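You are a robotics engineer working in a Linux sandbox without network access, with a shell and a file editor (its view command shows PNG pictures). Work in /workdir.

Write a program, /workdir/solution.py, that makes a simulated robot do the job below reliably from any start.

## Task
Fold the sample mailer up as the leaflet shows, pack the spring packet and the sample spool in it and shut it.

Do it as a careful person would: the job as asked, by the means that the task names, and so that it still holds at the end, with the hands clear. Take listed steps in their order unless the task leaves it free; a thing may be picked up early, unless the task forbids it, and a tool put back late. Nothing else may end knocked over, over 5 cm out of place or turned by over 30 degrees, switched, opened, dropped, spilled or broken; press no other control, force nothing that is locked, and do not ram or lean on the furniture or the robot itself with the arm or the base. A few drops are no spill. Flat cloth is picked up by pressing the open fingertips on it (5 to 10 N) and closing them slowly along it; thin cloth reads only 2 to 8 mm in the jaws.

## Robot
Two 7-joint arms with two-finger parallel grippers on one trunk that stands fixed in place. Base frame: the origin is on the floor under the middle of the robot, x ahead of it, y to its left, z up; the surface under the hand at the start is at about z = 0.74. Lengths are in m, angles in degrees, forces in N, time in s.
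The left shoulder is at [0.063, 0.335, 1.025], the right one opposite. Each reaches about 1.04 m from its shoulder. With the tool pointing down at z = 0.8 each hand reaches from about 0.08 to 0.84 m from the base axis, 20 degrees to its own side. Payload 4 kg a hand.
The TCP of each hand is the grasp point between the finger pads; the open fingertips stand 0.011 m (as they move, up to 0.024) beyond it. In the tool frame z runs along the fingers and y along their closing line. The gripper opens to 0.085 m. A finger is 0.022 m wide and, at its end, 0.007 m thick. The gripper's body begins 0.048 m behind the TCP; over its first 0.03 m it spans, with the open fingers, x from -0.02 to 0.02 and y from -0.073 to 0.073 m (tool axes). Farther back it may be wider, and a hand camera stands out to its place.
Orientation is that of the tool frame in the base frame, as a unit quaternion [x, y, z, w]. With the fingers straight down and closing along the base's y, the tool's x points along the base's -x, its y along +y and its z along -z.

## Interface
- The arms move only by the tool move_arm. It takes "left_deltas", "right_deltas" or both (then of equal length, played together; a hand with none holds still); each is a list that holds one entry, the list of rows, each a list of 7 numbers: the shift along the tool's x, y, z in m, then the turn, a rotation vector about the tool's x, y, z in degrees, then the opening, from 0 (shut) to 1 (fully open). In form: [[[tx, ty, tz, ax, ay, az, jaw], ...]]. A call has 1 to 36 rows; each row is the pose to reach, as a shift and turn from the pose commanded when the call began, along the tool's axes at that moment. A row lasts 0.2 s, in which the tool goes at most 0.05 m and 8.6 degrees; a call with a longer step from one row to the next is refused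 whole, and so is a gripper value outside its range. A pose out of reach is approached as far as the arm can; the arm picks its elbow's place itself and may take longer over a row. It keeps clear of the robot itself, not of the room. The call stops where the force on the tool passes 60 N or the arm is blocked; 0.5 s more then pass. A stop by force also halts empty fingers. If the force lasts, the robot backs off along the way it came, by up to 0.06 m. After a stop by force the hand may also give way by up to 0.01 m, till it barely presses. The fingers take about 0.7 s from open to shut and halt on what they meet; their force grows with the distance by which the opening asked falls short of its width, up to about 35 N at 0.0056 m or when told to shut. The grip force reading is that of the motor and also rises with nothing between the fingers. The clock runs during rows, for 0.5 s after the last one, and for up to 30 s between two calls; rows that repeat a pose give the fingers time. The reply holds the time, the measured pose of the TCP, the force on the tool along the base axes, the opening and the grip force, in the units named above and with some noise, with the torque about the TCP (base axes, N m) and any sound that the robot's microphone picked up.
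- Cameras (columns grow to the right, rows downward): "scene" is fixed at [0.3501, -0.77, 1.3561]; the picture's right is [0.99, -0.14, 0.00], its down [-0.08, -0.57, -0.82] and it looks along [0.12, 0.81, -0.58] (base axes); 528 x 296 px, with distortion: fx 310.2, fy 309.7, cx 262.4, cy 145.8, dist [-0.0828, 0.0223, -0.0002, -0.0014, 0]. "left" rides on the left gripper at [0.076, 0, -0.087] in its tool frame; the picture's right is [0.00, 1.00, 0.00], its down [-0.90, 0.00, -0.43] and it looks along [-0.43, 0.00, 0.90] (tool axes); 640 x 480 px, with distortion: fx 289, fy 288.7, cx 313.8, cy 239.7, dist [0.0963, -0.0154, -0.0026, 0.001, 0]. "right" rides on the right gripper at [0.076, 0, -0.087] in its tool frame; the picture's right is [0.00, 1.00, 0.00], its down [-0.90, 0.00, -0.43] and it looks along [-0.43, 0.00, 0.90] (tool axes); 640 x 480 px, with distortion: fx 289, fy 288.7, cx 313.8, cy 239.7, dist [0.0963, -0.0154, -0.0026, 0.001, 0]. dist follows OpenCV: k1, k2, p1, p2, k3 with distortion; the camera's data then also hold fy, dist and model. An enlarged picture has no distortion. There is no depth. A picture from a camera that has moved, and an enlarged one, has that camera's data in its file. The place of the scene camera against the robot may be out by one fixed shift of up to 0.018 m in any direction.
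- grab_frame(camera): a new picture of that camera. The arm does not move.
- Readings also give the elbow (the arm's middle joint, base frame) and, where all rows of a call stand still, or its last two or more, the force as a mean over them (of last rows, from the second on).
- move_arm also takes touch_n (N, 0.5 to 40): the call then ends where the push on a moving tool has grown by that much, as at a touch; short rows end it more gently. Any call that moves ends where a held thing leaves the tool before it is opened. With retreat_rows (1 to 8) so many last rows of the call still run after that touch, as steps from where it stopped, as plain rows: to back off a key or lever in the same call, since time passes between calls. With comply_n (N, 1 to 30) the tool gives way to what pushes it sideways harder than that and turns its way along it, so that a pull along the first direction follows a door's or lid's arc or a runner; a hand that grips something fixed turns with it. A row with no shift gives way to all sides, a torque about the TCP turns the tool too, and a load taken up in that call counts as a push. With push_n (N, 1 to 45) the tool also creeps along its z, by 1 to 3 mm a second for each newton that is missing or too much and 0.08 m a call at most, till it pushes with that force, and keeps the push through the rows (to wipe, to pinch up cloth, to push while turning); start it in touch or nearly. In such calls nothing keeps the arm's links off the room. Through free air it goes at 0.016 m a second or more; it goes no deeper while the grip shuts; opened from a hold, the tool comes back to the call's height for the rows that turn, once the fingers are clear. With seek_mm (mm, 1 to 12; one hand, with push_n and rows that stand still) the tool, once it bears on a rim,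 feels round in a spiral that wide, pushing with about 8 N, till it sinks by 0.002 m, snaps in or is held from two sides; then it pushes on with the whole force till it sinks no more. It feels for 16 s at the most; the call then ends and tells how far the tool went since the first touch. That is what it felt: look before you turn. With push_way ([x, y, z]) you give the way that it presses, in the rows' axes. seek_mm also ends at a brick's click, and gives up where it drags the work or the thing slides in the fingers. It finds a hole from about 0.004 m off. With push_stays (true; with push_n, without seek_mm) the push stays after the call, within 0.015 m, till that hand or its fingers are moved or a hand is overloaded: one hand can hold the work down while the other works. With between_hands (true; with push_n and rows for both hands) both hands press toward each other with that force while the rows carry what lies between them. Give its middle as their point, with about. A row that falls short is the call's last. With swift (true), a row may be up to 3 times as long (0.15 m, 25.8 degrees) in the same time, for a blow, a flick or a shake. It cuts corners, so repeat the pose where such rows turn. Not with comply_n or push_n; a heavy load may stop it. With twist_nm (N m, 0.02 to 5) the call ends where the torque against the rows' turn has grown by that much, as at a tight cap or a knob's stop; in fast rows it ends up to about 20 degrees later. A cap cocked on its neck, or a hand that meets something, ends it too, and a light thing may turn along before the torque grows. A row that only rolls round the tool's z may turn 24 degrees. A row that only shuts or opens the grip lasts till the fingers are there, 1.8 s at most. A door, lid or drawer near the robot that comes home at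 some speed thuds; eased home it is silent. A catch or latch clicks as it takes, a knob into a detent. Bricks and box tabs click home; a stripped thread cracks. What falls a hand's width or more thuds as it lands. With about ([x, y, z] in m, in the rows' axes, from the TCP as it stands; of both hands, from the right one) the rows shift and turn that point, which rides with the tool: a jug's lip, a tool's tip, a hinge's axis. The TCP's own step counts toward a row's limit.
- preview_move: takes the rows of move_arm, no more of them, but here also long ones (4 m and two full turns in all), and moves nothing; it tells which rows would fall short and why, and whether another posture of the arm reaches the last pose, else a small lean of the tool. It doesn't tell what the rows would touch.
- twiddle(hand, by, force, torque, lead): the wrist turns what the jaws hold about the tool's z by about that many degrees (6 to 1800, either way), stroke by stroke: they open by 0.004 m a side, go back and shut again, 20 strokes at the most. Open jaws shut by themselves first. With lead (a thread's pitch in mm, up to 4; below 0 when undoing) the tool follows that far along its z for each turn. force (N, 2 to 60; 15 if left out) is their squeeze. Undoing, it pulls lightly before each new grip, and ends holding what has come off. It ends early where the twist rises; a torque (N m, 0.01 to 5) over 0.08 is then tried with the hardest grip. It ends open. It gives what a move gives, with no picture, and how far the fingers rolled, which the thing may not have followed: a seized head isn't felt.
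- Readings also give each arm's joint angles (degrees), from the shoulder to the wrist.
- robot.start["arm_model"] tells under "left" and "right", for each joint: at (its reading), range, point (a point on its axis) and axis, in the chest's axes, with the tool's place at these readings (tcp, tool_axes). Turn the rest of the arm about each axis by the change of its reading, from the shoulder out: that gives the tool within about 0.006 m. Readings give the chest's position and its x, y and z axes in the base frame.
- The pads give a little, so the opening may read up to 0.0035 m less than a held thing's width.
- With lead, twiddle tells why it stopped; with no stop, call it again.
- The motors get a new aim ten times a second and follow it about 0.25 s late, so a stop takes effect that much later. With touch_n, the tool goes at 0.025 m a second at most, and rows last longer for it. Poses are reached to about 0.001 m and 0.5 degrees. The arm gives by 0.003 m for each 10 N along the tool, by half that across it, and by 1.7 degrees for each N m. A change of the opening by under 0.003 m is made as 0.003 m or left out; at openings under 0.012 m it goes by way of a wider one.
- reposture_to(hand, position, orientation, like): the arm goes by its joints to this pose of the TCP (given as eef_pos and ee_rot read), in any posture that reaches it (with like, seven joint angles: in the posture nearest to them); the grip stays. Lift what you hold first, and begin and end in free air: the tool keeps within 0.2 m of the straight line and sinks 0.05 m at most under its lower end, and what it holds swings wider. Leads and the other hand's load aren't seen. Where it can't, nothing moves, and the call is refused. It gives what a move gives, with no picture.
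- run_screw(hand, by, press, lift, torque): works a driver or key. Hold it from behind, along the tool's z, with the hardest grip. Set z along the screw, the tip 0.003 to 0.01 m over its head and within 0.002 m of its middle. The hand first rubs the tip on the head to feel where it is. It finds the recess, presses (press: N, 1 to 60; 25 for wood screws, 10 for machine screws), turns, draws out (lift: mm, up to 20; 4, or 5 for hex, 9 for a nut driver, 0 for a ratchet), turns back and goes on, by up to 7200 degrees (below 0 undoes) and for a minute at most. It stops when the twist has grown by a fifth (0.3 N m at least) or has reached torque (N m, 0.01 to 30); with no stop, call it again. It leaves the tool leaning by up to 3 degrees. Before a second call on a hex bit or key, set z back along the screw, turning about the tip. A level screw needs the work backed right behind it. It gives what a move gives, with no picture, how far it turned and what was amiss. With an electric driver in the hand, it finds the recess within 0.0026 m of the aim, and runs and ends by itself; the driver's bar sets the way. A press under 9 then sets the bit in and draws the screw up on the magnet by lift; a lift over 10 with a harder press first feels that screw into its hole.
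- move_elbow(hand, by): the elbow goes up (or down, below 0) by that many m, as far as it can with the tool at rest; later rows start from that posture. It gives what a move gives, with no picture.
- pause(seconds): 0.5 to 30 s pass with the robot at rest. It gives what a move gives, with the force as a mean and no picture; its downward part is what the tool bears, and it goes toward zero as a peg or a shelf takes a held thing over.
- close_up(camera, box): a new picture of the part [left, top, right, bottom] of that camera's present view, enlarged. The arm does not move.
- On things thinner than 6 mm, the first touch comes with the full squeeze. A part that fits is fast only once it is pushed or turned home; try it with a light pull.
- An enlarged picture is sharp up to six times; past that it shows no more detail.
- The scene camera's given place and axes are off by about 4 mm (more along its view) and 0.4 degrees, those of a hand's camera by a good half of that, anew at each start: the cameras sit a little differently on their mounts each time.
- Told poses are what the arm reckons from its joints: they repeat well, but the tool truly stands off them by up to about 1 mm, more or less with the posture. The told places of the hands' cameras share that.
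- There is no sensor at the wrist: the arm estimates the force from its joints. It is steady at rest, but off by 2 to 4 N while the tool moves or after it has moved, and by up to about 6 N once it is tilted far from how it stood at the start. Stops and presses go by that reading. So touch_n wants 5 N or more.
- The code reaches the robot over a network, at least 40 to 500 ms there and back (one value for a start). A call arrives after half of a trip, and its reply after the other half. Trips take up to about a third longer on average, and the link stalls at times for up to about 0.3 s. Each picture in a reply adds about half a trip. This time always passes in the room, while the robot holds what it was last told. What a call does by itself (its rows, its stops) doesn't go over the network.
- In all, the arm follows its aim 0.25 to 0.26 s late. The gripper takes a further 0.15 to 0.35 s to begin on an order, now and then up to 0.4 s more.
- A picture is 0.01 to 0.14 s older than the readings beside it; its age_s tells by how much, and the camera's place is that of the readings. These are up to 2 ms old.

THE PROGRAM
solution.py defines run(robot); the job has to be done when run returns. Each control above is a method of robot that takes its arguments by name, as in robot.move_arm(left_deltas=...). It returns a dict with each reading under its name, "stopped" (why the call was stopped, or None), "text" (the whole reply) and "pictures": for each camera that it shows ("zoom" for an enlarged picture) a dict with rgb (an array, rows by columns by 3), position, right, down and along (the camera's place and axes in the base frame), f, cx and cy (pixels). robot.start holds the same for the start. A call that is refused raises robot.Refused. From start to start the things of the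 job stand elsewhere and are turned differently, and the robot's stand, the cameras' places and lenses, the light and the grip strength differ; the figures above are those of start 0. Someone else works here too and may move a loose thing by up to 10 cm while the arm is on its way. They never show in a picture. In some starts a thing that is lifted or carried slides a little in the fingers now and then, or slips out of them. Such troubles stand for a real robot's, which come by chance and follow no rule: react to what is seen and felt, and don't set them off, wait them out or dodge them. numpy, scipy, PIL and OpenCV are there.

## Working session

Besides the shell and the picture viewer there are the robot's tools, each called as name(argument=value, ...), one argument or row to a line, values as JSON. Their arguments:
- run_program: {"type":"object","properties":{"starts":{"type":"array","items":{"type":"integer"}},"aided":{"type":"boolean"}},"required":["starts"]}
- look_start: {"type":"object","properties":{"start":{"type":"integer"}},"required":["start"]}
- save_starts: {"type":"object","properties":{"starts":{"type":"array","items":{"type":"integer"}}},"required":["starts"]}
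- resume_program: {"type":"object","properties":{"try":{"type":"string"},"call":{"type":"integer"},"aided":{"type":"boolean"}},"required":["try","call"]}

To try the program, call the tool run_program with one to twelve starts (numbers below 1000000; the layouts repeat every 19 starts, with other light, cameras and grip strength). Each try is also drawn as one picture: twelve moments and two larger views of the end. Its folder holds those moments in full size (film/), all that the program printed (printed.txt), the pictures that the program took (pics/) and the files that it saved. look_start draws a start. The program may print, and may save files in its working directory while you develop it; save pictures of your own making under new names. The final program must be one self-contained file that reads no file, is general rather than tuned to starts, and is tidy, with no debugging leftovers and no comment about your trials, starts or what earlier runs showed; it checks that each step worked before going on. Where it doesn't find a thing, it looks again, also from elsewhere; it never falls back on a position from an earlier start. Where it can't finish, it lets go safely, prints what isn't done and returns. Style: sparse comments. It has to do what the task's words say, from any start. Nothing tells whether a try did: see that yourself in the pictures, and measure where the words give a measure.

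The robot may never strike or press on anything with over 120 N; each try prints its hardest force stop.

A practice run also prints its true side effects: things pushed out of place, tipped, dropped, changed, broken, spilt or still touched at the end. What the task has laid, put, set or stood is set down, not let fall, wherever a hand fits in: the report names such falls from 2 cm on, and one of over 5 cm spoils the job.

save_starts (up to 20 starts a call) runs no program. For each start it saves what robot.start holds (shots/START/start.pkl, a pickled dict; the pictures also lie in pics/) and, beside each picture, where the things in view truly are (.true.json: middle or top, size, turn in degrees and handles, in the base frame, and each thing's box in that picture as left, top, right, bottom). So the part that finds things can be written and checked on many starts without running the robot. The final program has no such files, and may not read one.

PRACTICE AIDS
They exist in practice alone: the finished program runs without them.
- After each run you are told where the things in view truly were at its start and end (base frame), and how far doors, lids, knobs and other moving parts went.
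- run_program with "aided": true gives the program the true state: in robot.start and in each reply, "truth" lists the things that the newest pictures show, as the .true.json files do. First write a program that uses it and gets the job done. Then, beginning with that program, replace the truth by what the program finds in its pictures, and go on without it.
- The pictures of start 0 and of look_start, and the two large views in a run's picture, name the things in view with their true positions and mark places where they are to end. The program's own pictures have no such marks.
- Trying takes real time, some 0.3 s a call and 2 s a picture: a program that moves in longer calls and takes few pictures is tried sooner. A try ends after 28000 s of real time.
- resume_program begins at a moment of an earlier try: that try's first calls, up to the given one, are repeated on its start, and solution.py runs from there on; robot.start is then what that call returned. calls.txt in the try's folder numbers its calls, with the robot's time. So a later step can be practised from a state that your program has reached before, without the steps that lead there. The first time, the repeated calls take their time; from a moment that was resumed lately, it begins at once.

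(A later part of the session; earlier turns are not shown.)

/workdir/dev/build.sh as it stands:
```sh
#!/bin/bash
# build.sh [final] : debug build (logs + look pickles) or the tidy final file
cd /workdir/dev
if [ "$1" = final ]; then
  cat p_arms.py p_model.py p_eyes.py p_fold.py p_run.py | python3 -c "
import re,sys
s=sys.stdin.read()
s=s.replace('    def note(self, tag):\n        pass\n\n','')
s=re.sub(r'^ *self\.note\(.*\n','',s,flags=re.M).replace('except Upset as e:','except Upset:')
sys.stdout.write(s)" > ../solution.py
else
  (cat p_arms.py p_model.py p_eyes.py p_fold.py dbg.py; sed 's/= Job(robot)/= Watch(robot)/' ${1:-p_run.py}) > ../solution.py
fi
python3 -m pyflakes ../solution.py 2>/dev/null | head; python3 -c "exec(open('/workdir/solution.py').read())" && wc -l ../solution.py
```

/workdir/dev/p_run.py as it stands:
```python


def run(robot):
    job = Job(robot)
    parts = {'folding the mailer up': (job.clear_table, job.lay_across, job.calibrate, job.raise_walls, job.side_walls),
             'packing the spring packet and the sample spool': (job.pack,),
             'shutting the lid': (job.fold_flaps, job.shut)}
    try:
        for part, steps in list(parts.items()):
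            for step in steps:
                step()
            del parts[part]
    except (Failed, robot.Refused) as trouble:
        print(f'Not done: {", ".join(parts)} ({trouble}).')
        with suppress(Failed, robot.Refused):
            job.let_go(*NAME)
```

resume_program(
  try="057_start117",
  call=171,
  aided=true,
)

```text
start 117: the program ran to its end; ended at 580 s after 42 calls; force stops 0; side effects: none; picture: runs/058_start117/film.png
truly, at the start (base frame, m): sample mailer middle [0.478, -0.117, 0.741], turned -81.0 degrees; spring packet middle [0.578, -0.457, 0.749], turned 23.0 degrees; sample mailer inside top [0.482, -0.117, 0.743], turned -81.0 degrees; sample spool middle [0.6, 0.24, 0.749], turned -131.0 degrees; sample mailer right inner wall middle [0.508, -0.309, 0.741], turned to 0.0 degrees (shut 90.0, open 0.0); sample mailer right wall top middle [0.502, -0.275, 0.741], turned to 0.0 degrees (shut 90.0, open 0.0); sample mailer right outer wall middle [0.497, -0.241, 0.741], turned to -0.0 degrees (shut 90.0, open 0.0); sample mailer right back ear middle [0.581, -0.218, 0.741], turned to 0.0 degrees (shut 90.0, open 0.0); sample mailer right front ear middle [0.41, -0.244, 0.741], turned to -0.0 degrees (shut 90.0, open 0.0); sample mailer right lid wing middle [0.667, -0.194, 0.741], turned to 0.0 degrees (shut 90.0, open 0.0); sample mailer left inner wall middle [0.448, 0.074, 0.741], turned to 0.0 degrees (shut 90.0, open 0.0); sample mailer left wall top middle [0.453, 0.041, 0.741], turned to 0.0 degrees (shut 90.0, open 0.0); sample mailer back wall middle [0.565, -0.104, 0.741], turned to -0.0 degrees (shut 90.0, open 0.0); sample mailer front wall middle [0.391, -0.131, 0.741], turned to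 0.0 degrees (shut 90.0, open 0.0); sample mailer left outer wall middle [0.458, 0.006, 0.741], turned to -0.0 degrees (shut 90.0, open 0.0); sample mailer left back ear middle [0.546, 0.01, 0.741], turned to 0.0 degrees (shut 90.0, open 0.0)
truly, at the end (base frame, m): sample mailer middle [0.499, 0.0, 0.741], turned -90.0 degrees; spring packet middle [0.509, -0.039, 0.752], turned -180.0 degrees; sample mailer inside top [0.503, 0.0, 0.743], turned -90.0 degrees; sample spool middle [0.504, 0.031, 0.752], turned 80.0 degrees; sample mailer left lid wing middle [0.557, 0.106, 0.86], turned to -0.4 degrees (shut 90.0, open 0.0); sample mailer right lid wing middle [0.559, -0.105, 0.86], turned to -1.3 degrees (shut 90.0, open 0.0); sample mailer left wall top middle [0.498, 0.09, 0.805], turned to 88.7 degrees (shut 90.0, open 0.0); sample mailer right wall top middle [0.499, -0.09, 0.805], turned to 90.0 degrees (shut 90.0, open 0.0); sample mailer left outer wall middle [0.498, 0.094, 0.773], turned to 89.6 degrees (shut 90.0, open 0.0); sample mailer right outer wall middle [0.499, -0.094, 0.773], turned to 89.6 degrees (shut 90.0, open 0.0); sample mailer left front ear middle [0.467, 0.09, 0.772], turned to 89.5 degrees (shut 90.0, open 0.0); sample mailer right front ear middle [0.468, -0.09, 0.772], turned to 89.5 degrees (shut 90.0, open 0.0); sample mailer left inner wall middle [0.498, 0.086, 0.774], turned to 90.6 degrees (shut 90.0, open 0.0); sample mailer right inner wall middle [0.499, -0.086, 0.774], turned to 89.3 degrees (shut 90.0, open 0.0); sample mailer left back ear middle [0.53, 0.09, 0.772], turned to 89.5 degrees (shut 90.0, open 0.0); sample mailer right back ear middle [0.531, -0.09, 0.772], turned to 89.5 degrees (shut 90.0, open 0.0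)
truly, parts that move: sample mailer right inner wall turns from 90 (shut) to 0 (open) degrees: 0 at the start, 0 to 104 on the way, 89.3 at the end; sample mailer right wall top turns from 90 (shut) to 0 (open) degrees: 0 at the start, -0.1 to 99.6 on the way, 90 at the end; sample mailer right outer wall turns from 90 (shut) to 0 (open) degrees: -0 at the start, -0 to 90.4 on the way, 89.6 at the end; sample mailer right back ear turns from 90 (shut) to 0 (open) degrees: 0 at the start, -27.8 to 167.7 on the way, 89.5 at the end; sample mailer right front ear turns from 90 (shut) to 0 (open) degrees: -0 at the start, -27.9 to 159.9 on the way, 89.5 at the end; sample mailer right lid wing turns from 90 (shut) to 0 (open) degrees: 0 at the start, -1.3 to 0.2 on the way, -1.3 at the end; sample mailer left inner wall turns from 90 (shut) to 0 (open) degrees: 0 at the start, 0 to 103.3 on the way, 90.6 at the end; sample mailer left wall top turns from 90 (shut) to 0 (open) degrees: 0 at the start, 0 to 99 on the way, 88.7 at the end
```

```bash
cd /workdir; cut -c1-420 runs/058_start117/log.txt; grep -n "def pick" -A14 dev/p_fold.py | head -5; tail -3 runs/058_start117/calls.txt
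```

```text
LOOK 1 run t=508 [  3.5 503.7   0.9] m 0.92 err [3.5 5.  0.9] L=-1 K=34
tip [231.6 487.6  23.1 269.7  -0.4 -14.2  37.   40. ] packet {'name': 'spring packet', 'centre': [0.489, -0.232, 0.755], 'size': [0.07, 0.042, 0.018], 'yaw': 180.0, 'tilt': 1, 'foot_top_z': [0.746, 0.765]}
LOOK 2 put_in t=512 [  3.5 503.7   0.9] m 0.94 err [3.5 5.  0.9]
   ! 519.0 stopped in row 4 (right hand): the force on the tool changed by as much as was asked; the commanded pose now lies on the row's line, as far along as the tool got
lowered t=519 F=89 B=89 rfe=90 lbe=90 rbe=90 lT=89 lI=91 rO=90 rT=90 rI=89 rW=-1 off [-3.6 -5.  -0.8]  FL -2 -2 -2 FR -1 -1 2 g 85.0 42.0
LOOK 3 survey_sides t=530 [  0.8 500.9  -1.1] m 0.75 err [ 0.8  2.2 -1.1] L=-1 K=33
packet {'name': 'spring packet', 'centre': [0.509, -0.039, 0.752], 'size': [0.07, 0.042, 0.018], 'yaw': -180.0, 'tilt': 0, 'foot_top_z': [0.743, 0.761]}
ITEM 4 run packet [ 44.3 512.9  90. ] err [5.3 3.9]
LOOK 5 survey_sides t=537 [  2.  501.1  -1.2] m 0.74 err [ 2.   2.4 -1.2] L=-1 K=33
ITEM 6 seek spool [-451.5  443.     0. ] err [-0.5  4. ]
ITEM 7 pick spool [-448.5  444.5    0. ] err [2.5 5.5]
picked t=551 K=33 off [-2.1 -2.4  1.3]  FL -1 -1 0 FR -4 1 -3 g 50.9 85.0
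LOOK 8 put_in t=558 [ -0.7 498.6  -0.1] m 0.81 err [-0.7 -0.1 -0.1]
lowered t=565 lfe=90 lO=90 off [ 0.7 -0.   0.3]  FL 0 -3 5 FR -4 0 -2 g 50.9 85.0
LOOK 9 survey_sides t=576 [  1.2 501.2  -0.9] m 0.75 err [ 1.2  2.5 -0.9] L=-1 K=32
ITEM 10 look spool [-33.3 503.2   0. ] err [-2.3 -0.8]
{'name': 'spring packet', 'centre': [0.509, -0.039, 0.752], 'size': [0.07, 0.042, 0.018], 'yaw': -180.0, 'tilt': 0, 'foot_top_z': [0.743, 0.761]} {'name': 'sample spool', 'centre': [0.504, 0.031, 0.752], 'size': [0.052, 0.052, 0.018], 'yaw': 80.0, 'tilt': 0, 'foot_top_z': [0.743, 0.761]}
260:    def pick(self, item, lean=0):
261-        def at(z, gap, speed=MID):
262-            return way(x, y, z + lean / 5, az, (lean * cos(az), lean * sin(az)), gap, speed)
263-        x, y, heading = self.items[item]
264-        self.side, az = self.approach(x, heading if item == PACKET else None)
211 579.0 s pause
212 579.4 s grab_frame
213 580.1 s grab_frame
```

```bash
cd /workdir/dev; ./build.sh final; cp ../solution.py final_v4.py; diff final_v3.py final_v4.py
```

```text
1059 ../solution.py
754a755,760
>     def set_down(self, w, gap):
>         """Lowers only as far as a touch, since the item may have slid down in the fingers."""
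>         with suppress(Upset):
>             self.arms.move({self.side: [w]}, touch_n=10)
>         self.arms.move({self.side: [jaws(self.arms.at[self.side], gap)] * 4})
> 
759c765
<         self.carry(item, [at(20, 25), at(3, SLOW)])
---
>         self.carry(item, [at(20, 25)])
761c767,768
<         self.let_go(self.side, by=35)
---
>         self.set_down(at(3, SLOW), WIDTH[item] + 28)
>         self.let_go(self.side, by=0)
781,782c788,790
<         self.carry(item, [self.to_table(w) for w in (beside(170, 23), beside(145, 80), at(-12, 80, 25), at(0, 40), at(4, 13, SLOW))])
<         self.go([at(4, 12, gap=WIDTH[item] + 9)] * 4 + [at(-14, 90, gap=WIDTH[item] + 9), way(135, -25, 180, 270, gap=85)])
---
>         self.carry(item, [self.to_table(w) for w in (beside(170, 23), beside(145, 97), at(-12, 97, 25), at(0, 50), at(2, 30))])
>         self.set_down(self.to_table(at(4, 13, SLOW)), WIDTH[item] + 9)
>         self.go([at(-14, 90, gap=WIDTH[item] + 9), way(135, -25, 180, 270, gap=85)])
```

run_program(
  starts=[133,134,136,137,139,141,143,144,146,148,150,151],
)

```text
start 133: the program ran to its end; ended at 780 s after 304 calls; force stops 0; side effects: none; picture: runs/059_start133/film.png
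truly, at the start (base frame, m): sample mailer middle [0.497, 0.06, 0.741], turned 152.0 degrees; spring packet middle [0.429, -0.32, 0.749], turned 64.0 degrees; sample mailer inside top [0.495, 0.056, 0.743], turned 152.0 degrees; sample spool middle [0.4, 0.337, 0.749], turned -89.0 degrees; sample mailer left lid wing middle [0.509, -0.144, 0.741], turned to 0.0 degrees (shut 90.0, open 0.0); sample mailer right front ear middle [0.435, 0.19, 0.741], turned to -0.0 degrees (shut 90.0, open 0.0); sample mailer left back ear middle [0.559, -0.07, 0.741], turned to 0.0 degrees (shut 90.0, open 0.0); sample mailer lid middle [0.416, -0.095, 0.741], turned to -0.0 degrees (shut 90.0, open 0.0); sample mailer front wall middle [0.538, 0.138, 0.741], turned to 0.0 degrees (shut 90.0, open 0.0); sample mailer tuck flap middle [0.378, -0.168, 0.741], turned to -0.0 degrees (shut 90.0, open 0.0); sample mailer back wall middle [0.456, -0.018, 0.741], turned to -0.0 degrees (shut 90.0, open 0.0); sample mailer right outer wall middle [0.386, 0.118, 0.741], turned to -0.0 degrees (shut 90.0, open 0.0); sample mailer right wall top middle [0.355, 0.134, 0.741], turned to 0.0 degrees (shut 90.0, open 0.0); sample mailer left outer wall middle [0.608, 0.002, 0.741], turned to -0.0 degrees (shut 90.0, open 0.0); sample mailer right inner wall middle [0.325, 0.15, 0.741], turned to 0.0 degrees (shut 90.0, open 0.0); sample mailer left wall top middle [0.639, -0.014, 0.741], turned to 0.0 degrees (shut 90.0, open 0.0)
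truly, at the end (base frame, m): sample mailer middle [0.507, 0.001, 0.741], turned -89.0 degrees; sample mailer right wall top middle [0.509, -0.089, 0.805], turned to 89.5 degrees (shut 90.0, open 0.0); sample mailer left wall top middle [0.505, 0.091, 0.805], turned to 87.5 degrees (shut 90.0, open 0.0); sample mailer right outer wall middle [0.509, -0.092, 0.773], turned to 89.6 degrees (shut 90.0, open 0.0); sample mailer left outer wall middle [0.505, 0.095, 0.773], turned to 89.6 degrees (shut 90.0, open 0.0); sample mailer right inner wall middle [0.509, -0.085, 0.774], turned to 89.8 degrees (shut 90.0, open 0.0); sample mailer left lid wing middle [0.507, 0.082, 0.779], turned to 93.1 degrees (shut 90.0, open 0.0); sample mailer right lid wing middle [0.51, -0.076, 0.779], turned to 101.3 degrees (shut 90.0, open 0.0); sample mailer left inner wall middle [0.505, 0.088, 0.774], turned to 91.8 degrees (shut 90.0, open 0.0); sample mailer lid middle [0.508, 0.001, 0.802], turned to 91.5 degrees (shut 90.0, open 0.0); sample mailer front wall middle [0.45, 0.0, 0.773], turned to 89.4 degrees (shut 90.0, open 0.0); sample mailer tuck flap middle [0.454, 0.0, 0.772], turned to 88.1 degrees (shut 90.0, open 0.0); sample mailer back wall middle [0.563, 0.003, 0.773], turned to 90.9 degrees (shut 90.0, open 0.0); leaflet middle [0.864, -0.02, 0.873], turned -90.0 degrees
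truly, parts that move: sample mailer left lid wing turns from 90 (shut) to 0 (open) degrees: 0 at the start, -0.5 to 172 on the way, 93.1 at the end; sample mailer right front ear turns from 90 (shut) to 0 (open) degrees: -0 at the start, -37.8 to 166 on the way, 89.5 at the end; sample mailer left back ear turns from 90 (shut) to 0 (open) degrees: 0 at the start, -33.5 to 166.6 on the way, 89.5 at the end; sample mailer lid turns from 90 (shut) to 0 (open) degrees: -0 at the start, -1.4 to 91.5 on the way, 91.5 at the end; sample mailer front wall turns from 90 (shut) to 0 (open) degrees: 0 at the start, 0 to 149.2 on the way, 89.4 at the end; sample mailer tuck flap turns from 90 (shut) to 0 (open) degrees: -0 at the start, -0 to 115.2 on the way, 88.1 at the end; sample mailer back wall turns from 90 (shut) to 0 (open) degrees: -0 at the start, -0 to 149.4 on the way, 90.9 at the end; sample mailer right outer wall turns from 90 (shut) to 0 (open) degrees: -0 at the start, -0 to 90.4 on the way, 89.6 at the end

start 134: the program ran to its end; ended at 668 s after 270 calls; force stops 0; side effects: none; picture: runs/059_start134/film.png
truly, at the start (base frame, m): sample mailer middle [0.507, -0.047, 0.741], turned -88.0 degrees; spring packet middle [0.376, -0.285, 0.749], turned 62.0 degrees; sample mailer inside top [0.511, -0.047, 0.743], turned -88.0 degrees; sample spool middle [0.579, 0.328, 0.749], turned -118.0 degrees; sample mailer left inner wall middle [0.502, 0.147, 0.741], turned to 0.0 degrees (shut 90.0, open 0.0); sample mailer left wall top middle [0.503, 0.113, 0.741], turned to 0.0 degrees (shut 90.0, open 0.0); sample mailer left outer wall middle [0.504, 0.078, 0.741], turned to -0.0 degrees (shut 90.0, open 0.0); sample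 mailer left front ear middle [0.417, 0.065, 0.741], turned to -0.0 degrees (shut 90.0, open 0.0); sample mailer left back ear middle [0.591, 0.071, 0.741], turned to 0.0 degrees (shut 90.0, open 0.0); sample mailer right wall top middle [0.512, -0.207, 0.741], turned to 0.0 degrees (shut 90.0, open 0.0); sample mailer right inner wall middle [0.513, -0.241, 0.741], turned to 0.0 degrees (shut 90.0, open 0.0); sample mailer right outer wall middle [0.511, -0.172, 0.741], turned to -0.0 degrees (shut 90.0, open 0.0); sample mailer right front ear middle [0.424, -0.164, 0.741], turned to -0.0 degrees (shut 90.0, open 0.0); sample mailer right back ear middle [0.597, -0.159, 0.741], turned to 0.0 degrees (shut 90.0, open 0.0); sample mailer left lid wing middle [0.679, 0.064, 0.741], turned to 0.0 degrees (shut 90.0, open 0.0); sample mailer front wall middle [0.42, -0.049, 0.741], turned to 0.0 degrees (shut 90.0, open 0.0)
truly, at the end (base frame, m): sample mailer middle [0.507, 0.002, 0.741], turned -89.0 degrees; sample mailer right wall top middle [0.508, -0.088, 0.805], turned to 86.9 degrees (shut 90.0, open 0.0); sample mailer left wall top middle [0.505, 0.092, 0.805], turned to 88.1 degrees (shut 90.0, open 0.0); sample mailer right outer wall middle [0.508, -0.092, 0.773], turned to 89.6 degrees (shut 90.0, open 0.0); sample mailer left outer wall middle [0.505, 0.095, 0.773], turned to 89.6 degrees (shut 90.0, open 0.0); sample mailer right lid wing middle [0.509, -0.079, 0.779], turned to 93.3 degrees (shut 90.0, open 0.0); sample mailer right inner wall middle [0.508, -0.085, 0.774], turned to 92.4 degrees (shut 90.0, open 0.0); sample mailer left lid wing middle [0.506, 0.082, 0.779], turned to 94.0 degrees (shut 90.0, open 0.0); sample mailer left inner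 wall middle [0.505, 0.088, 0.774], turned to 91.3 degrees (shut 90.0, open 0.0); sample mailer lid middle [0.507, 0.002, 0.802], turned to 91.5 degrees (shut 90.0, open 0.0); sample mailer front wall middle [0.45, 0.001, 0.773], turned to 89.4 degrees (shut 90.0, open 0.0); sample mailer tuck flap middle [0.453, 0.001, 0.772], turned to 88.1 degrees (shut 90.0, open 0.0); sample mailer back wall middle [0.563, 0.003, 0.773], turned to 90.9 degrees (shut 90.0, open 0.0)
truly, parts that move: sample mailer left inner wall turns from 90 (shut) to 0 (open) degrees: 0 at the start, 0 to 100.1 on the way, 91.3 at the end; sample mailer left wall top turns from 90 (shut) to 0 (open) degrees: 0 at the start, 0 to 99 on the way, 88.1 at the end; sample mailer left outer wall turns from 90 (shut) to 0 (open) degrees: -0 at the start, -0.3 to 90.4 on the way, 89.6 at the end; sample mailer left front ear turns from 90 (shut) to 0 (open) degrees: -0 at the start, -32.7 to 165.3 on the way, 89.5 at the end; sample mailer left back ear turns from 90 (shut) to 0 (open) degrees: 0 at the start, -27.8 to 163 on the way, 89.5 at the end; sample mailer right wall top turns from 90 (shut) to 0 (open) degrees: 0 at the start, -0.2 to 99.6 on the way, 86.9 at the end; sample mailer right inner wall turns from 90 (shut) to 0 (open) degrees: 0 at the start, 0 to 102.6 on the way, 92.4 at the end; sample mailer right outer wall turns from 90 (shut) to 0 (open) degrees: -0 at the start, -0 to 90.4 on the way, 89.6 at the end

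start 136: the program ran to its end; ended at 625 s after 251 calls; force stops 0; side effects: none; picture: runs/059_start136/film.png
truly, at the start (base frame, m): sample mailer middle [0.478, -0.117, 0.741], turned -81.0 degrees; spring packet middle [0.578, -0.457, 0.749], turned 23.0 degrees; sample mailer inside top [0.482, -0.117, 0.743], turned -81.0 degrees; sample spool middle [0.6, 0.24, 0.749], turned -131.0 degrees; sample mailer right inner wall middle [0.508, -0.309, 0.741], turned to 0.0 degrees (shut 90.0, open 0.0); sample mailer right wall top middle [0.502, -0.275, 0.741], turned to 0.0 degrees (shut 90.0, open 0.0); sample mailer right outer wall middle [0.497, -0.241, 0.741], turned to -0.0 degrees (shut 90.0, open 0.0); sample mailer left inner wall middle [0.448, 0.074, 0.741], turned to 0.0 degrees (shut 90.0, open 0.0); sample mailer right front ear middle [0.41, -0.244, 0.741], turned to -0.0 degrees (shut 90.0, open 0.0); sample mailer left wall top middle [0.453, 0.041, 0.741], turned to 0.0 degrees (shut 90.0, open 0.0); sample mailer left outer wall middle [0.458, 0.006, 0.741], turned to -0.0 degrees (shut 90.0, open 0.0); sample mailer right back ear middle [0.581, -0.218, 0.741], turned to 0.0 degrees (shut 90.0, open 0.0); sample mailer left back ear middle [0.546, 0.01, 0.741], turned to 0.0 degrees (shut 90.0, open 0.0); sample mailer left front ear middle [0.374, -0.017, 0.741], turned to -0.0 degrees (shut 90.0, open 0.0); sample mailer front wall middle [0.391, -0.131, 0.741], turned to 0.0 degrees (shut 90.0, open 0.0); sample mailer right lid wing middle [0.667, -0.194, 0.741], turned to 0.0 degrees (shut 90.0, open 0.0)
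truly, at the end (base frame, m): sample mailer middle [0.507, 0.0, 0.741], turned -89.0 degrees; sample mailer left wall top middle [0.505, 0.09, 0.805], turned to 87.1 degrees (shut 90.0, open 0.0); sample mailer right wall top middle [0.509, -0.09, 0.805], turned to 86.6 degrees (shut 90.0, open 0.0); sample mailer left outer wall middle [0.505, 0.094, 0.773], turned to 89.6 degrees (shut 90.0, open 0.0); sample mailer left inner wall middle [0.505, 0.087, 0.774], turned to 92.2 degrees (shut 90.0, open 0.0); sample mailer right outer wall middle [0.509, -0.093, 0.773], turned to 89.6 degrees (shut 90.0, open 0.0); sample mailer left lid wing middle [0.507, 0.078, 0.779], turned to 101.1 degrees (shut 90.0, open 0.0); sample mailer right inner wall middle [0.509, -0.086, 0.774], turned to 92.8 degrees (shut 90.0, open 0.0); sample mailer right lid wing middle [0.51, -0.077, 0.779], turned to 101.2 degrees (shut 90.0, open 0.0); sample mailer lid middle [0.508, 0.0, 0.802], turned to 91.5 degrees (shut 90.0, open 0.0); sample mailer front wall middle [0.451, -0.001, 0.773], turned to 89.4 degrees (shut 90.0, open 0.0); sample mailer tuck flap middle [0.454, -0.001, 0.772], turned to 88.1 degrees (shut 90.0, open 0.0); sample mailer back wall middle [0.563, 0.001, 0.773], turned to 90.9 degrees (shut 90.0, open 0.0); leaflet middle [0.884, -0.067, 0.873], turned -78.0 degrees
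truly, parts that move: sample mailer right inner wall turns from 90 (shut) to 0 (open) degrees: 0 at the start, 0 to 103.3 on the way, 92.8 at the end; sample mailer right wall top turns from 90 (shut) to 0 (open) degrees: 0 at the start, -0.2 to 99.6 on the way, 86.6 at the end; sample mailer right outer wall turns from 90 (shut) to 0 (open) degrees: -0 at the start, -0 to 90.4 on the way, 89.6 at the end; sample mailer left inner wall turns from 90 (shut) to 0 (open) degrees: 0 at the start, 0 to 101.8 on the way, 92.2 at the end; sample mailer right front ear turns from 90 (shut) to 0 (open) degrees: -0 at the start, -27.9 to 163.6 on the way, 89.5 at the end; sample mailer left wall top turns from 90 (shut) to 0 (open) degrees: 0 at the start, 0 to 98.3 on the way, 87.1 at the end; sample mailer left outer wall turns from 90 (shut) to 0 (open) degrees: -0 at the start, -0 to 90.4 on the way, 89.6 at the end; sample mailer right back ear turns from 90 (shut) to 0 (open) degrees: 0 at the start, -29.9 to 167.3 on the way, 89.5 at the end

start 137: the program ran to its end; ended at 735 s after 275 calls; force stops 0; side effects: none; picture: runs/059_start137/film.png
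truly, at the start (base frame, m): sample mailer middle [0.505, 0.03, 0.741], turned -40.0 degrees; spring packet middle [0.452, -0.325, 0.749], turned -122.0 degrees; sample mailer inside top [0.508, 0.033, 0.743], turned -40.0 degrees; sample spool middle [0.467, 0.268, 0.749], turned -47.0 degrees; sample mailer right front ear middle [0.539, -0.11, 0.741], turned to -0.0 degrees (shut 90.0, open 0.0); sample mailer right outer wall middle [0.602, -0.05, 0.741], turned to -0.0 degrees (shut 90.0, open 0.0); sample mailer right wall top middle [0.629, -0.072, 0.741], turned to 0.0 degrees (shut 90.0, open 0.0); sample mailer front wall middle [0.449, -0.038, 0.741], turned to 0.0 degrees (shut 90.0, open 0.0); sample mailer right inner wall middle [0.655, -0.094, 0.741], turned to 0.0 degrees (shut 90.0, open 0.0); sample mailer left lid wing middle [0.536, 0.232, 0.741], turned to 0.0 degrees (shut 90.0, open 0.0); sample mailer right back ear middle [0.649, 0.023, 0.741], turned to 0.0 degrees (shut 90.0, open 0.0); sample mailer left back ear middle [0.472, 0.17, 0.741], turned to 0.0 degrees (shut 90.0, open 0.0); sample mailer left front ear middle [0.361, 0.036, 0.741], turned to -0.0 degrees (shut 90.0, open 0.0); sample mailer back wall middle [0.562, 0.098, 0.741], turned to -0.0 degrees (shut 90.0, open 0.0); sample mailer left wall top middle [0.382, 0.132, 0.741], turned to 0.0 degrees (shut 90.0, open 0.0); sample mailer left outer wall middle [0.409, 0.11, 0.741], turned to -0.0 degrees (shut 90.0, open 0.0)
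truly, at the end (base frame, m): sample mailer middle [0.506, 0.003, 0.741], turned -88.0 degrees; sample mailer left wall top middle [0.503, 0.093, 0.805], turned to 88.2 degrees (shut 90.0, open 0.0); sample mailer right wall top middle [0.509, -0.087, 0.805], turned to 89.0 degrees (shut 90.0, open 0.0); sample mailer left outer wall middle [0.503, 0.096, 0.773], turned to 89.6 degrees (shut 90.0, open 0.0); sample mailer left inner wall middle [0.503, 0.089, 0.774], turned to 91.1 degrees (shut 90.0, open 0.0); sample mailer right outer wall middle [0.509, -0.091, 0.773], turned to 89.6 degrees (shut 90.0, open 0.0); sample mailer left lid wing middle [0.505, 0.08, 0.779], turned to 101.4 degrees (shut 90.0, open 0.0); sample mailer right inner wall middle [0.509, -0.084, 0.774], turned to 90.4 degrees (shut 90.0, open 0.0); sample mailer right lid wing middle [0.51, -0.075, 0.779], turned to 101.3 degrees (shut 90.0, open 0.0); sample mailer lid middle [0.507, 0.003, 0.802], turned to 91.5 degrees (shut 90.0, open 0.0); sample mailer front wall middle [0.449, 0.001, 0.773], turned to 89.4 degrees (shut 90.0, open 0.0); sample mailer tuck flap middle [0.452, 0.001, 0.772], turned to 88.1 degrees (shut 90.0, open 0.0); sample mailer back wall middle [0.562, 0.005, 0.773], turned to 90.9 degrees (shut 90.0, open 0.0); leaflet middle [0.89, -0.109, 0.873], turned -90.0 degrees
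truly, parts that move: sample mailer right front ear turns from 90 (shut) to 0 (open) degrees: -0 at the start, -28 to 162.4 on the way, 89.5 at the end; sample mailer right outer wall turns from 90 (shut) to 0 (open) degrees: -0 at the start, -0.1 to 90.4 on the way, 89.6 at the end; sample mailer right wall top turns from 90 (shut) to 0 (open) degrees: 0 at the start, -0.2 to 99.4 on the way, 89 at the end; sample mailer front wall turns from 90 (shut) to 0 (open) degrees: 0 at the start, 0 to 147.1 on the way, 89.4 at the end; sample mailer right inner wall turns from 90 (shut) to 0 (open) degrees: 0 at the start, 0 to 101.1 on the way, 90.4 at the end; sample mailer left lid wing turns from 90 (shut) to 0 (open) degrees: 0 at the start, 0 to 172 on the way, 101.4 at the end; sample mailer right back ear turns from 90 (shut) to 0 (open) degrees: 0 at the start, -33.2 to 167.1 on the way, 89.5 at the end; sample mailer left back ear turns from 90 (shut) to 0 (open) degrees: 0 at the start, -33.2 to 162.9 on the way, 89.5 at the end

start 139: the program ran to its end; ended at 638 s after 275 calls; force stops 0; side effects: none; picture: runs/059_start139/film.png
truly, at the start (base frame, m): sample mailer middle [0.553, 0.037, 0.741], turned 109.0 degrees; spring packet middle [0.394, -0.276, 0.749], turned 112.0 degrees; sample mailer inside top [0.549, 0.036, 0.743], turned 109.0 degrees; sample spool middle [0.344, 0.221, 0.749], turned 161.0 degrees; sample mailer left back ear middle [0.51, -0.1, 0.741], turned to 0.0 degrees (shut 90.0, open 0.0); sample mailer left lid wing middle [0.423, -0.12, 0.741], turned to 0.0 degrees (shut 90.0, open 0.0); sample mailer left inner wall middle [0.618, -0.146, 0.741], turned to 0.0 degrees (shut 90.0, open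 0.0); sample mailer left wall top middle [0.606, -0.114, 0.741], turned to 0.0 degrees (shut 90.0, open 0.0); sample mailer right inner wall middle [0.489, 0.22, 0.741], turned to 0.0 degrees (shut 90.0, open 0.0); sample mailer right wall top middle [0.5, 0.188, 0.741], turned to 0.0 degrees (shut 90.0, open 0.0); sample mailer left outer wall middle [0.595, -0.081, 0.741], turned to -0.0 degrees (shut 90.0, open 0.0); sample mailer right outer wall middle [0.512, 0.155, 0.741], turned to -0.0 degrees (shut 90.0, open 0.0); sample mailer right front ear middle [0.597, 0.174, 0.741], turned to -0.0 degrees (shut 90.0, open 0.0); sample mailer right back ear middle [0.433, 0.117, 0.741], turned to 0.0 degrees (shut 90.0, open 0.0); sample mailer back wall middle [0.47, 0.008, 0.741], turned to -0.0 degrees (shut 90.0, open 0.0); sample mailer lid middle [0.389, -0.021, 0.741], turned to -0.0 degrees (shut 90.0, open 0.0)
truly, at the end (base frame, m): sample mailer middle [0.499, 0.0, 0.741], turned -90.0 degrees; spring packet middle [0.502, -0.037, 0.752], turned 179.0 degrees; sample mailer inside top [0.503, 0.0, 0.743], turned -90.0 degrees; sample spool middle [0.499, 0.031, 0.752], turned 12.0 degrees; sample mailer left wall top middle [0.498, 0.09, 0.805], turned to 88.8 degrees (shut 90.0, open 0.0); sample mailer left lid wing middle [0.529, 0.078, 0.859], turned to 101.1 degrees (shut 90.0, open 0.0); sample mailer left front ear middle [0.467, 0.09, 0.772], turned to 89.5 degrees (shut 90.0, open 0.0); sample mailer left outer wall middle [0.498, 0.094, 0.773], turned to 89.6 degrees (shut 90.0, open 0.0); sample mailer left inner wall middle [0.498, 0.086, 0.774], turned to 90.5 degrees (shut 90.0, open 0.0); sample mailer tuck flap middle [0.527, 0.0,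 0.93], turned to 54.1 degrees (shut 90.0, open 0.0); sample mailer front wall middle [0.442, 0.0, 0.773], turned to 90.3 degrees (shut 90.0, open 0.0); sample mailer lid middle [0.552, 0.0, 0.859], turned to 1.4 degrees (shut 90.0, open 0.0); sample mailer back wall middle [0.555, 0.0, 0.773], turned to 90.7 degrees (shut 90.0, open 0.0); sample mailer right lid wing middle [0.529, -0.08, 0.859], turned to 93.8 degrees (shut 90.0, open 0.0); sample mailer right wall top middle [0.499, -0.09, 0.805], turned to 88.6 degrees (shut 90.0, open 0.0); sample mailer right front ear middle [0.468, -0.09, 0.772], turned to 89.5 degrees (shut 90.0, open 0.0)
truly, parts that move: sample mailer left back ear turns from 90 (shut) to 0 (open) degrees: 0 at the start, -32.4 to 161.9 on the way, 89.5 at the end; sample mailer left lid wing turns from 90 (shut) to 0 (open) degrees: 0 at the start, 0 to 172 on the way, 101.1 at the end; sample mailer left inner wall turns from 90 (shut) to 0 (open) degrees: 0 at the start, 0 to 102 on the way, 90.5 at the end; sample mailer left wall top turns from 90 (shut) to 0 (open) degrees: 0 at the start, -0.2 to 99.4 on the way, 88.8 at the end; sample mailer right inner wall turns from 90 (shut) to 0 (open) degrees: 0 at the start, 0 to 100.7 on the way, 90.7 at the end; sample mailer right wall top turns from 90 (shut) to 0 (open) degrees: 0 at the start, 0 to 99.2 on the way, 88.6 at the end; sample mailer left outer wall turns from 90 (shut) to 0 (open) degrees: -0 at the start, -0 to 90.4 on the way, 89.6 at the end; sample mailer right outer wall turns from 90 (shut) to 0 (open) degrees: -0 at the start, -0 to 90.4 on the way, 89.6 at the end
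Not done: shutting the lid (the tuck flap did not fold).

start 141: the program ran to its end; ended at 638 s after 264 calls; force stops 0; side effects: none; picture: runs/059_start141/film.png
truly, at the start (base frame, m): sample mailer middle [0.449, 0.053, 0.741], turned 169.0 degrees; spring packet middle [0.514, -0.384, 0.749], turned -97.0 degrees; sample mailer inside top [0.448, 0.05, 0.743], turned 169.0 degrees; sample spool middle [0.596, 0.212, 0.749], turned 16.0 degrees; sample mailer front wall middle [0.466, 0.139, 0.741], turned to 0.0 degrees (shut 90.0, open 0.0); sample mailer left front ear middle [0.579, 0.116, 0.741], turned to -0.0 degrees (shut 90.0, open 0.0); sample mailer right front ear middle [0.353, 0.161, 0.741], turned to -0.0 degrees (shut 90.0, open 0.0); sample mailer left outer wall middle [0.572, 0.029, 0.741], turned to -0.0 degrees (shut 90.0, open 0.0); sample mailer left wall top middle [0.606, 0.022, 0.741], turned to 0.0 degrees (shut 90.0, open 0.0); sample mailer right outer wall middle [0.326, 0.078, 0.741], turned to -0.0 degrees (shut 90.0, open 0.0); sample mailer tuck flap middle [0.399, -0.199, 0.741], turned to -0.0 degrees (shut 90.0, open 0.0); sample mailer left inner wall middle [0.639, 0.015, 0.741], turned to 0.0 degrees (shut 90.0, open 0.0); sample mailer left lid wing middle [0.518, -0.139, 0.741], turned to 0.0 degrees (shut 90.0, open 0.0); sample mailer right wall top middle [0.292, 0.085, 0.741], turned to -0.0 degrees (shut 90.0, open 0.0); sample mailer back wall middle [0.432, -0.033, 0.741], turned to -0.0 degrees (shut 90.0, open 0.0); sample mailer lid middle [0.415, -0.118, 0.741], turned to -0.0 degrees (shut 90.0, open 0.0)
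truly, at the end (base frame, m): sample mailer middle [0.507, 0.001, 0.741], turned -88.0 degrees; sample mailer right wall top middle [0.51, -0.089, 0.805], turned to 88.8 degrees (shut 90.0, open 0.0); sample mailer left wall top middle [0.505, 0.091, 0.805], turned to 86.5 degrees (shut 90.0, open 0.0); sample mailer right outer wall middle [0.51, -0.092, 0.773], turned to 89.6 degrees (shut 90.0, open 0.0); sample mailer left outer wall middle [0.505, 0.095, 0.773], turned to 89.6 degrees (shut 90.0, open 0.0); sample mailer right inner wall middle [0.509, -0.085, 0.774], turned to 90.5 degrees (shut 90.0, open 0.0); sample mailer left inner wall middle [0.505, 0.087, 0.774], turned to 92.9 degrees (shut 90.0, open 0.0); sample mailer right lid wing middle [0.51, -0.076, 0.779], turned to 101.1 degrees (shut 90.0, open 0.0); sample mailer left lid wing middle [0.506, 0.079, 0.779], turned to 101.1 degrees (shut 90.0, open 0.0); sample mailer lid middle [0.508, 0.001, 0.802], turned to 91.5 degrees (shut 90.0, open 0.0); sample mailer front wall middle [0.45, 0.0, 0.773], turned to 89.3 degrees (shut 90.0, open 0.0); sample mailer tuck flap middle [0.453, 0.0, 0.772], turned to 88.1 degrees (shut 90.0, open 0.0); sample mailer back wall middle [0.563, 0.003, 0.773], turned to 90.9 degrees (shut 90.0, open 0.0); leaflet middle [0.807, -0.138, 0.873], turned -108.0 degrees
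truly, parts that move: sample mailer front wall turns from 90 (shut) to 0 (open) degrees: 0 at the start, 0 to 147.5 on the way, 89.3 at the end; sample mailer left front ear turns from 90 (shut) to 0 (open) degrees: -0 at the start, -29.9 to 162 on the way, 89.5 at the end; sample mailer right front ear turns from 90 (shut) to 0 (open) degrees: -0 at the start, -29.9 to 164.4 on the way, 89.5 at the end; sample mailer left outer wall turns from 90 (shut) to 0 (open) degrees: -0 at the start, -0 to 90.4 on the way, 89.6 at the end; sample mailer left wall top turns from 90 (shut) to 0 (open) degrees: 0 at the start, -0.1 to 99.4 on the way, 86.5 at the end; sample mailer right outer wall turns from 90 (shut) to 0 (open) degrees: -0 at the start, -0 to 90.4 on the way, 89.6 at the end; sample mailer tuck flap turns from 90 (shut) to 0 (open) degrees: -0 at the start, -0 to 115.2 on the way, 88.1 at the end; sample mailer left inner wall turns from 90 (shut) to 0 (open) degrees: 0 at the start, 0 to 100.6 on the way, 92.9 at the end

start 143: the program ran to its end; ended at 639 s after 264 calls; force stops 0; side effects: none; picture: runs/059_start143/film.png
truly, at the start (base frame, m): sample mailer middle [0.541, -0.078, 0.741], turned 5.0 degrees; spring packet middle [0.475, -0.301, 0.749], turned 180.0 degrees; sample mailer inside top [0.541, -0.074, 0.743], turned 5.0 degrees; sample spool middle [0.587, 0.301, 0.749], turned 80.0 degrees; sample mailer tuck flap middle [0.517, 0.178, 0.741], turned to -0.0 degrees (shut 90.0, open 0.0); sample mailer lid middle [0.525, 0.096, 0.741], turned to -0.0 degrees (shut 90.0, open 0.0); sample mailer left lid wing middle [0.42, 0.086, 0.741], turned to 0.0 degrees (shut 90.0, open 0.0); sample mailer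 right lid wing middle [0.63, 0.106, 0.741], turned to 0.0 degrees (shut 90.0, open 0.0); sample mailer back wall middle [0.533, 0.01, 0.741], turned to -0.0 degrees (shut 90.0, open 0.0); sample mailer left front ear middle [0.434, -0.175, 0.741], turned to -0.0 degrees (shut 90.0, open 0.0); sample mailer left outer wall middle [0.416, -0.09, 0.741], turned to -0.0 degrees (shut 90.0, open 0.0); sample mailer left wall top middle [0.382, -0.093, 0.741], turned to 0.0 degrees (shut 90.0, open 0.0); sample mailer left back ear middle [0.419, -0.003, 0.741], turned to 0.0 degrees (shut 90.0, open 0.0); sample mailer left inner wall middle [0.348, -0.096, 0.741], turned to 0.0 degrees (shut 90.0, open 0.0); sample mailer right back ear middle [0.647, 0.019, 0.741], turned to 0.0 degrees (shut 90.0, open 0.0); sample mailer front wall middle [0.549, -0.166, 0.741], turned to 0.0 degrees (shut 90.0, open 0.0)
truly, at the end (base frame, m): sample mailer middle [0.506, -0.001, 0.741], turned -89.0 degrees; sample mailer left wall top middle [0.504, 0.089, 0.805], turned to 88.3 degrees (shut 90.0, open 0.0); sample mailer right wall top middle [0.508, -0.092, 0.805], turned to 86.4 degrees (shut 90.0, open 0.0); sample mailer left outer wall middle [0.504, 0.092, 0.773], turned to 89.6 degrees (shut 90.0, open 0.0); sample mailer right outer wall middle [0.508, -0.095, 0.773], turned to 89.6 degrees (shut 90.0, open 0.0); sample mailer left inner wall middle [0.504, 0.085, 0.774], turned to 91.1 degrees (shut 90.0, open 0.0); sample mailer left lid wing middle [0.506, 0.076, 0.779], turned to 101.1 degrees (shut 90.0, open 0.0); sample mailer right inner wall middle [0.508, -0.088, 0.774], turned to 92.9 degrees (shut 90.0, open 0.0); sample mailer right lid wing middle [0.509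, -0.082, 0.779], turned to 93.9 degrees (shut 90.0, open 0.0); sample mailer lid middle [0.507, -0.001, 0.802], turned to 91.5 degrees (shut 90.0, open 0.0); sample mailer front wall middle [0.45, -0.003, 0.773], turned to 89.3 degrees (shut 90.0, open 0.0); sample mailer tuck flap middle [0.453, -0.003, 0.772], turned to 88.1 degrees (shut 90.0, open 0.0); sample mailer back wall middle [0.562, 0.0, 0.773], turned to 90.9 degrees (shut 90.0, open 0.0)
truly, parts that move: sample mailer tuck flap turns from 90 (shut) to 0 (open) degrees: -0 at the start, -0 to 115.3 on the way, 88.1 at the end; sample mailer lid turns from 90 (shut) to 0 (open) degrees: -0 at the start, -1.4 to 91.5 on the way, 91.5 at the end; sample mailer left lid wing turns from 90 (shut) to 0 (open) degrees: 0 at the start, -0.5 to 172 on the way, 101.1 at the end; sample mailer right lid wing turns from 90 (shut) to 0 (open) degrees: 0 at the start, -0.4 to 172 on the way, 93.9 at the end; sample mailer back wall turns from 90 (shut) to 0 (open) degrees: -0 at the start, -0 to 148.1 on the way, 90.9 at the end; sample mailer left front ear turns from 90 (shut) to 0 (open) degrees: -0 at the start, -31.2 to 167.1 on the way, 89.5 at the end; sample mailer left outer wall turns from 90 (shut) to 0 (open) degrees: -0 at the start, -1 to 90.4 on the way, 89.6 at the end; sample mailer left wall top turns from 90 (shut) to 0 (open) degrees: 0 at the start, 0 to 99 on the way, 88.3 at the end

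start 144: the program ran to its end; ended at 643 s after 264 calls; force stops 0; side effects: none; picture: runs/059_start144/film.png
truly, at the start (base frame, m): sample mailer middle [0.596, -0.024, 0.741], turned 118.0 degrees; spring packet middle [0.553, -0.338, 0.749], turned -8.0 degrees; sample mailer inside top [0.593, -0.026, 0.743], turned 118.0 degrees; sample spool middle [0.513, 0.311, 0.749], turned -1.0 degrees; sample mailer left lid wing middle [0.49, -0.198, 0.741], turned to 0.0 degrees (shut 90.0, open 0.0); sample mailer left back ear middle [0.573, -0.166, 0.741], turned to 0.0 degrees (shut 90.0, open 0.0); sample mailer right inner wall middle [0.506, 0.148, 0.741], turned to 0.0 degrees (shut 90.0, open 0.0); sample mailer right wall top middle [0.522, 0.118, 0.741], turned to 0.0 degrees (shut 90.0, open 0.0); sample mailer lid middle [0.442, -0.105, 0.741], turned to -0.0 degrees (shut 90.0, open 0.0); sample mailer right outer wall middle [0.538, 0.087, 0.741], turned to -0.0 degrees (shut 90.0, open 0.0); sample mailer back wall middle [0.518, -0.065, 0.741], turned to -0.0 degrees (shut 90.0, open 0.0); sample mailer tuck flap middle [0.368, -0.143, 0.741], turned to -0.0 degrees (shut 90.0, open 0.0); sample mailer right front ear middle [0.62, 0.118, 0.741], turned to -0.0 degrees (shut 90.0, open 0.0); sample mailer left outer wall middle [0.654, -0.135, 0.741], turned to -0.0 degrees (shut 90.0, open 0.0); sample mailer left wall top middle [0.67, -0.165, 0.741], turned to 0.0 degrees (shut 90.0, open 0.0); sample mailer right back ear middle [0.466, 0.038, 0.741], turned to 0.0 degrees (shut 90.0, open 0.0)
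truly, at the end (base frame, m): sample mailer middle [0.507, -0.001, 0.741], turned -89.0 degrees; sample mailer right wall top middle [0.509, -0.091, 0.805], turned to 86.6 degrees (shut 90.0, open 0.0); sample mailer left wall top middle [0.505, 0.089, 0.805], turned to 87.0 degrees (shut 90.0, open 0.0); sample mailer right outer wall middle [0.509, -0.094, 0.773], turned to 89.6 degrees (shut 90.0, open 0.0); sample mailer left outer wall middle [0.505, 0.093, 0.773], turned to 89.6 degrees (shut 90.0, open 0.0); sample mailer right inner wall middle [0.509, -0.087, 0.774], turned to 92.7 degrees (shut 90.0, open 0.0); sample mailer right lid wing middle [0.51, -0.078, 0.779], turned to 101.3 degrees (shut 90.0, open 0.0); sample mailer left inner wall middle [0.505, 0.086, 0.774], turned to 92.3 degrees (shut 90.0, open 0.0); sample mailer left lid wing middle [0.506, 0.077, 0.779], turned to 101.1 degrees (shut 90.0, open 0.0); sample mailer lid middle [0.507, -0.001, 0.802], turned to 91.5 degrees (shut 90.0, open 0.0); sample mailer front wall middle [0.45, -0.002, 0.773], turned to 89.3 degrees (shut 90.0, open 0.0); sample mailer tuck flap middle [0.453, -0.002, 0.772], turned to 88.1 degrees (shut 90.0, open 0.0); sample mailer back wall middle [0.563, 0.0, 0.773], turned to 90.9 degrees (shut 90.0, open 0.0); leaflet middle [0.905, 0.121, 0.873], turned -76.0 degrees
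truly, parts that move: sample mailer left lid wing turns from 90 (shut) to 0 (open) degrees: 0 at the start, -1.5 to 172 on the way, 101.1 at the end; sample mailer left back ear turns from 90 (shut) to 0 (open) degrees: 0 at the start, -34.8 to 168.3 on the way, 89.5 at the end; sample mailer right inner wall turns from 90 (shut) to 0 (open) degrees: 0 at the start, 0 to 105.7 on the way, 92.7 at the end; sample mailer right wall top turns from 90 (shut) to 0 (open) degrees: 0 at the start, 0 to 98.9 on the way, 86.6 at the end; sample mailer lid turns from 90 (shut) to 0 (open) degrees: -0 at the start, -1.4 to 91.5 on the way, 91.5 at the end; sample mailer right outer wall turns from 90 (shut) to 0 (open) degrees: -0 at the start, -0.6 to 90.4 on the way, 89.6 at the end; sample mailer back wall turns from 90 (shut) to 0 (open) degrees: -0 at the start, -0 to 149.7 on the way, 90.9 at the end; sample mailer tuck flap turns from 90 (shut) to 0 (open) degrees: -0 at the start, -0 to 115.2 on the way, 88.1 at the end

start 146: the program ran to its end; ended at 651 s after 264 calls; force stops 0; side effects: none; picture: runs/059_start146/film.png
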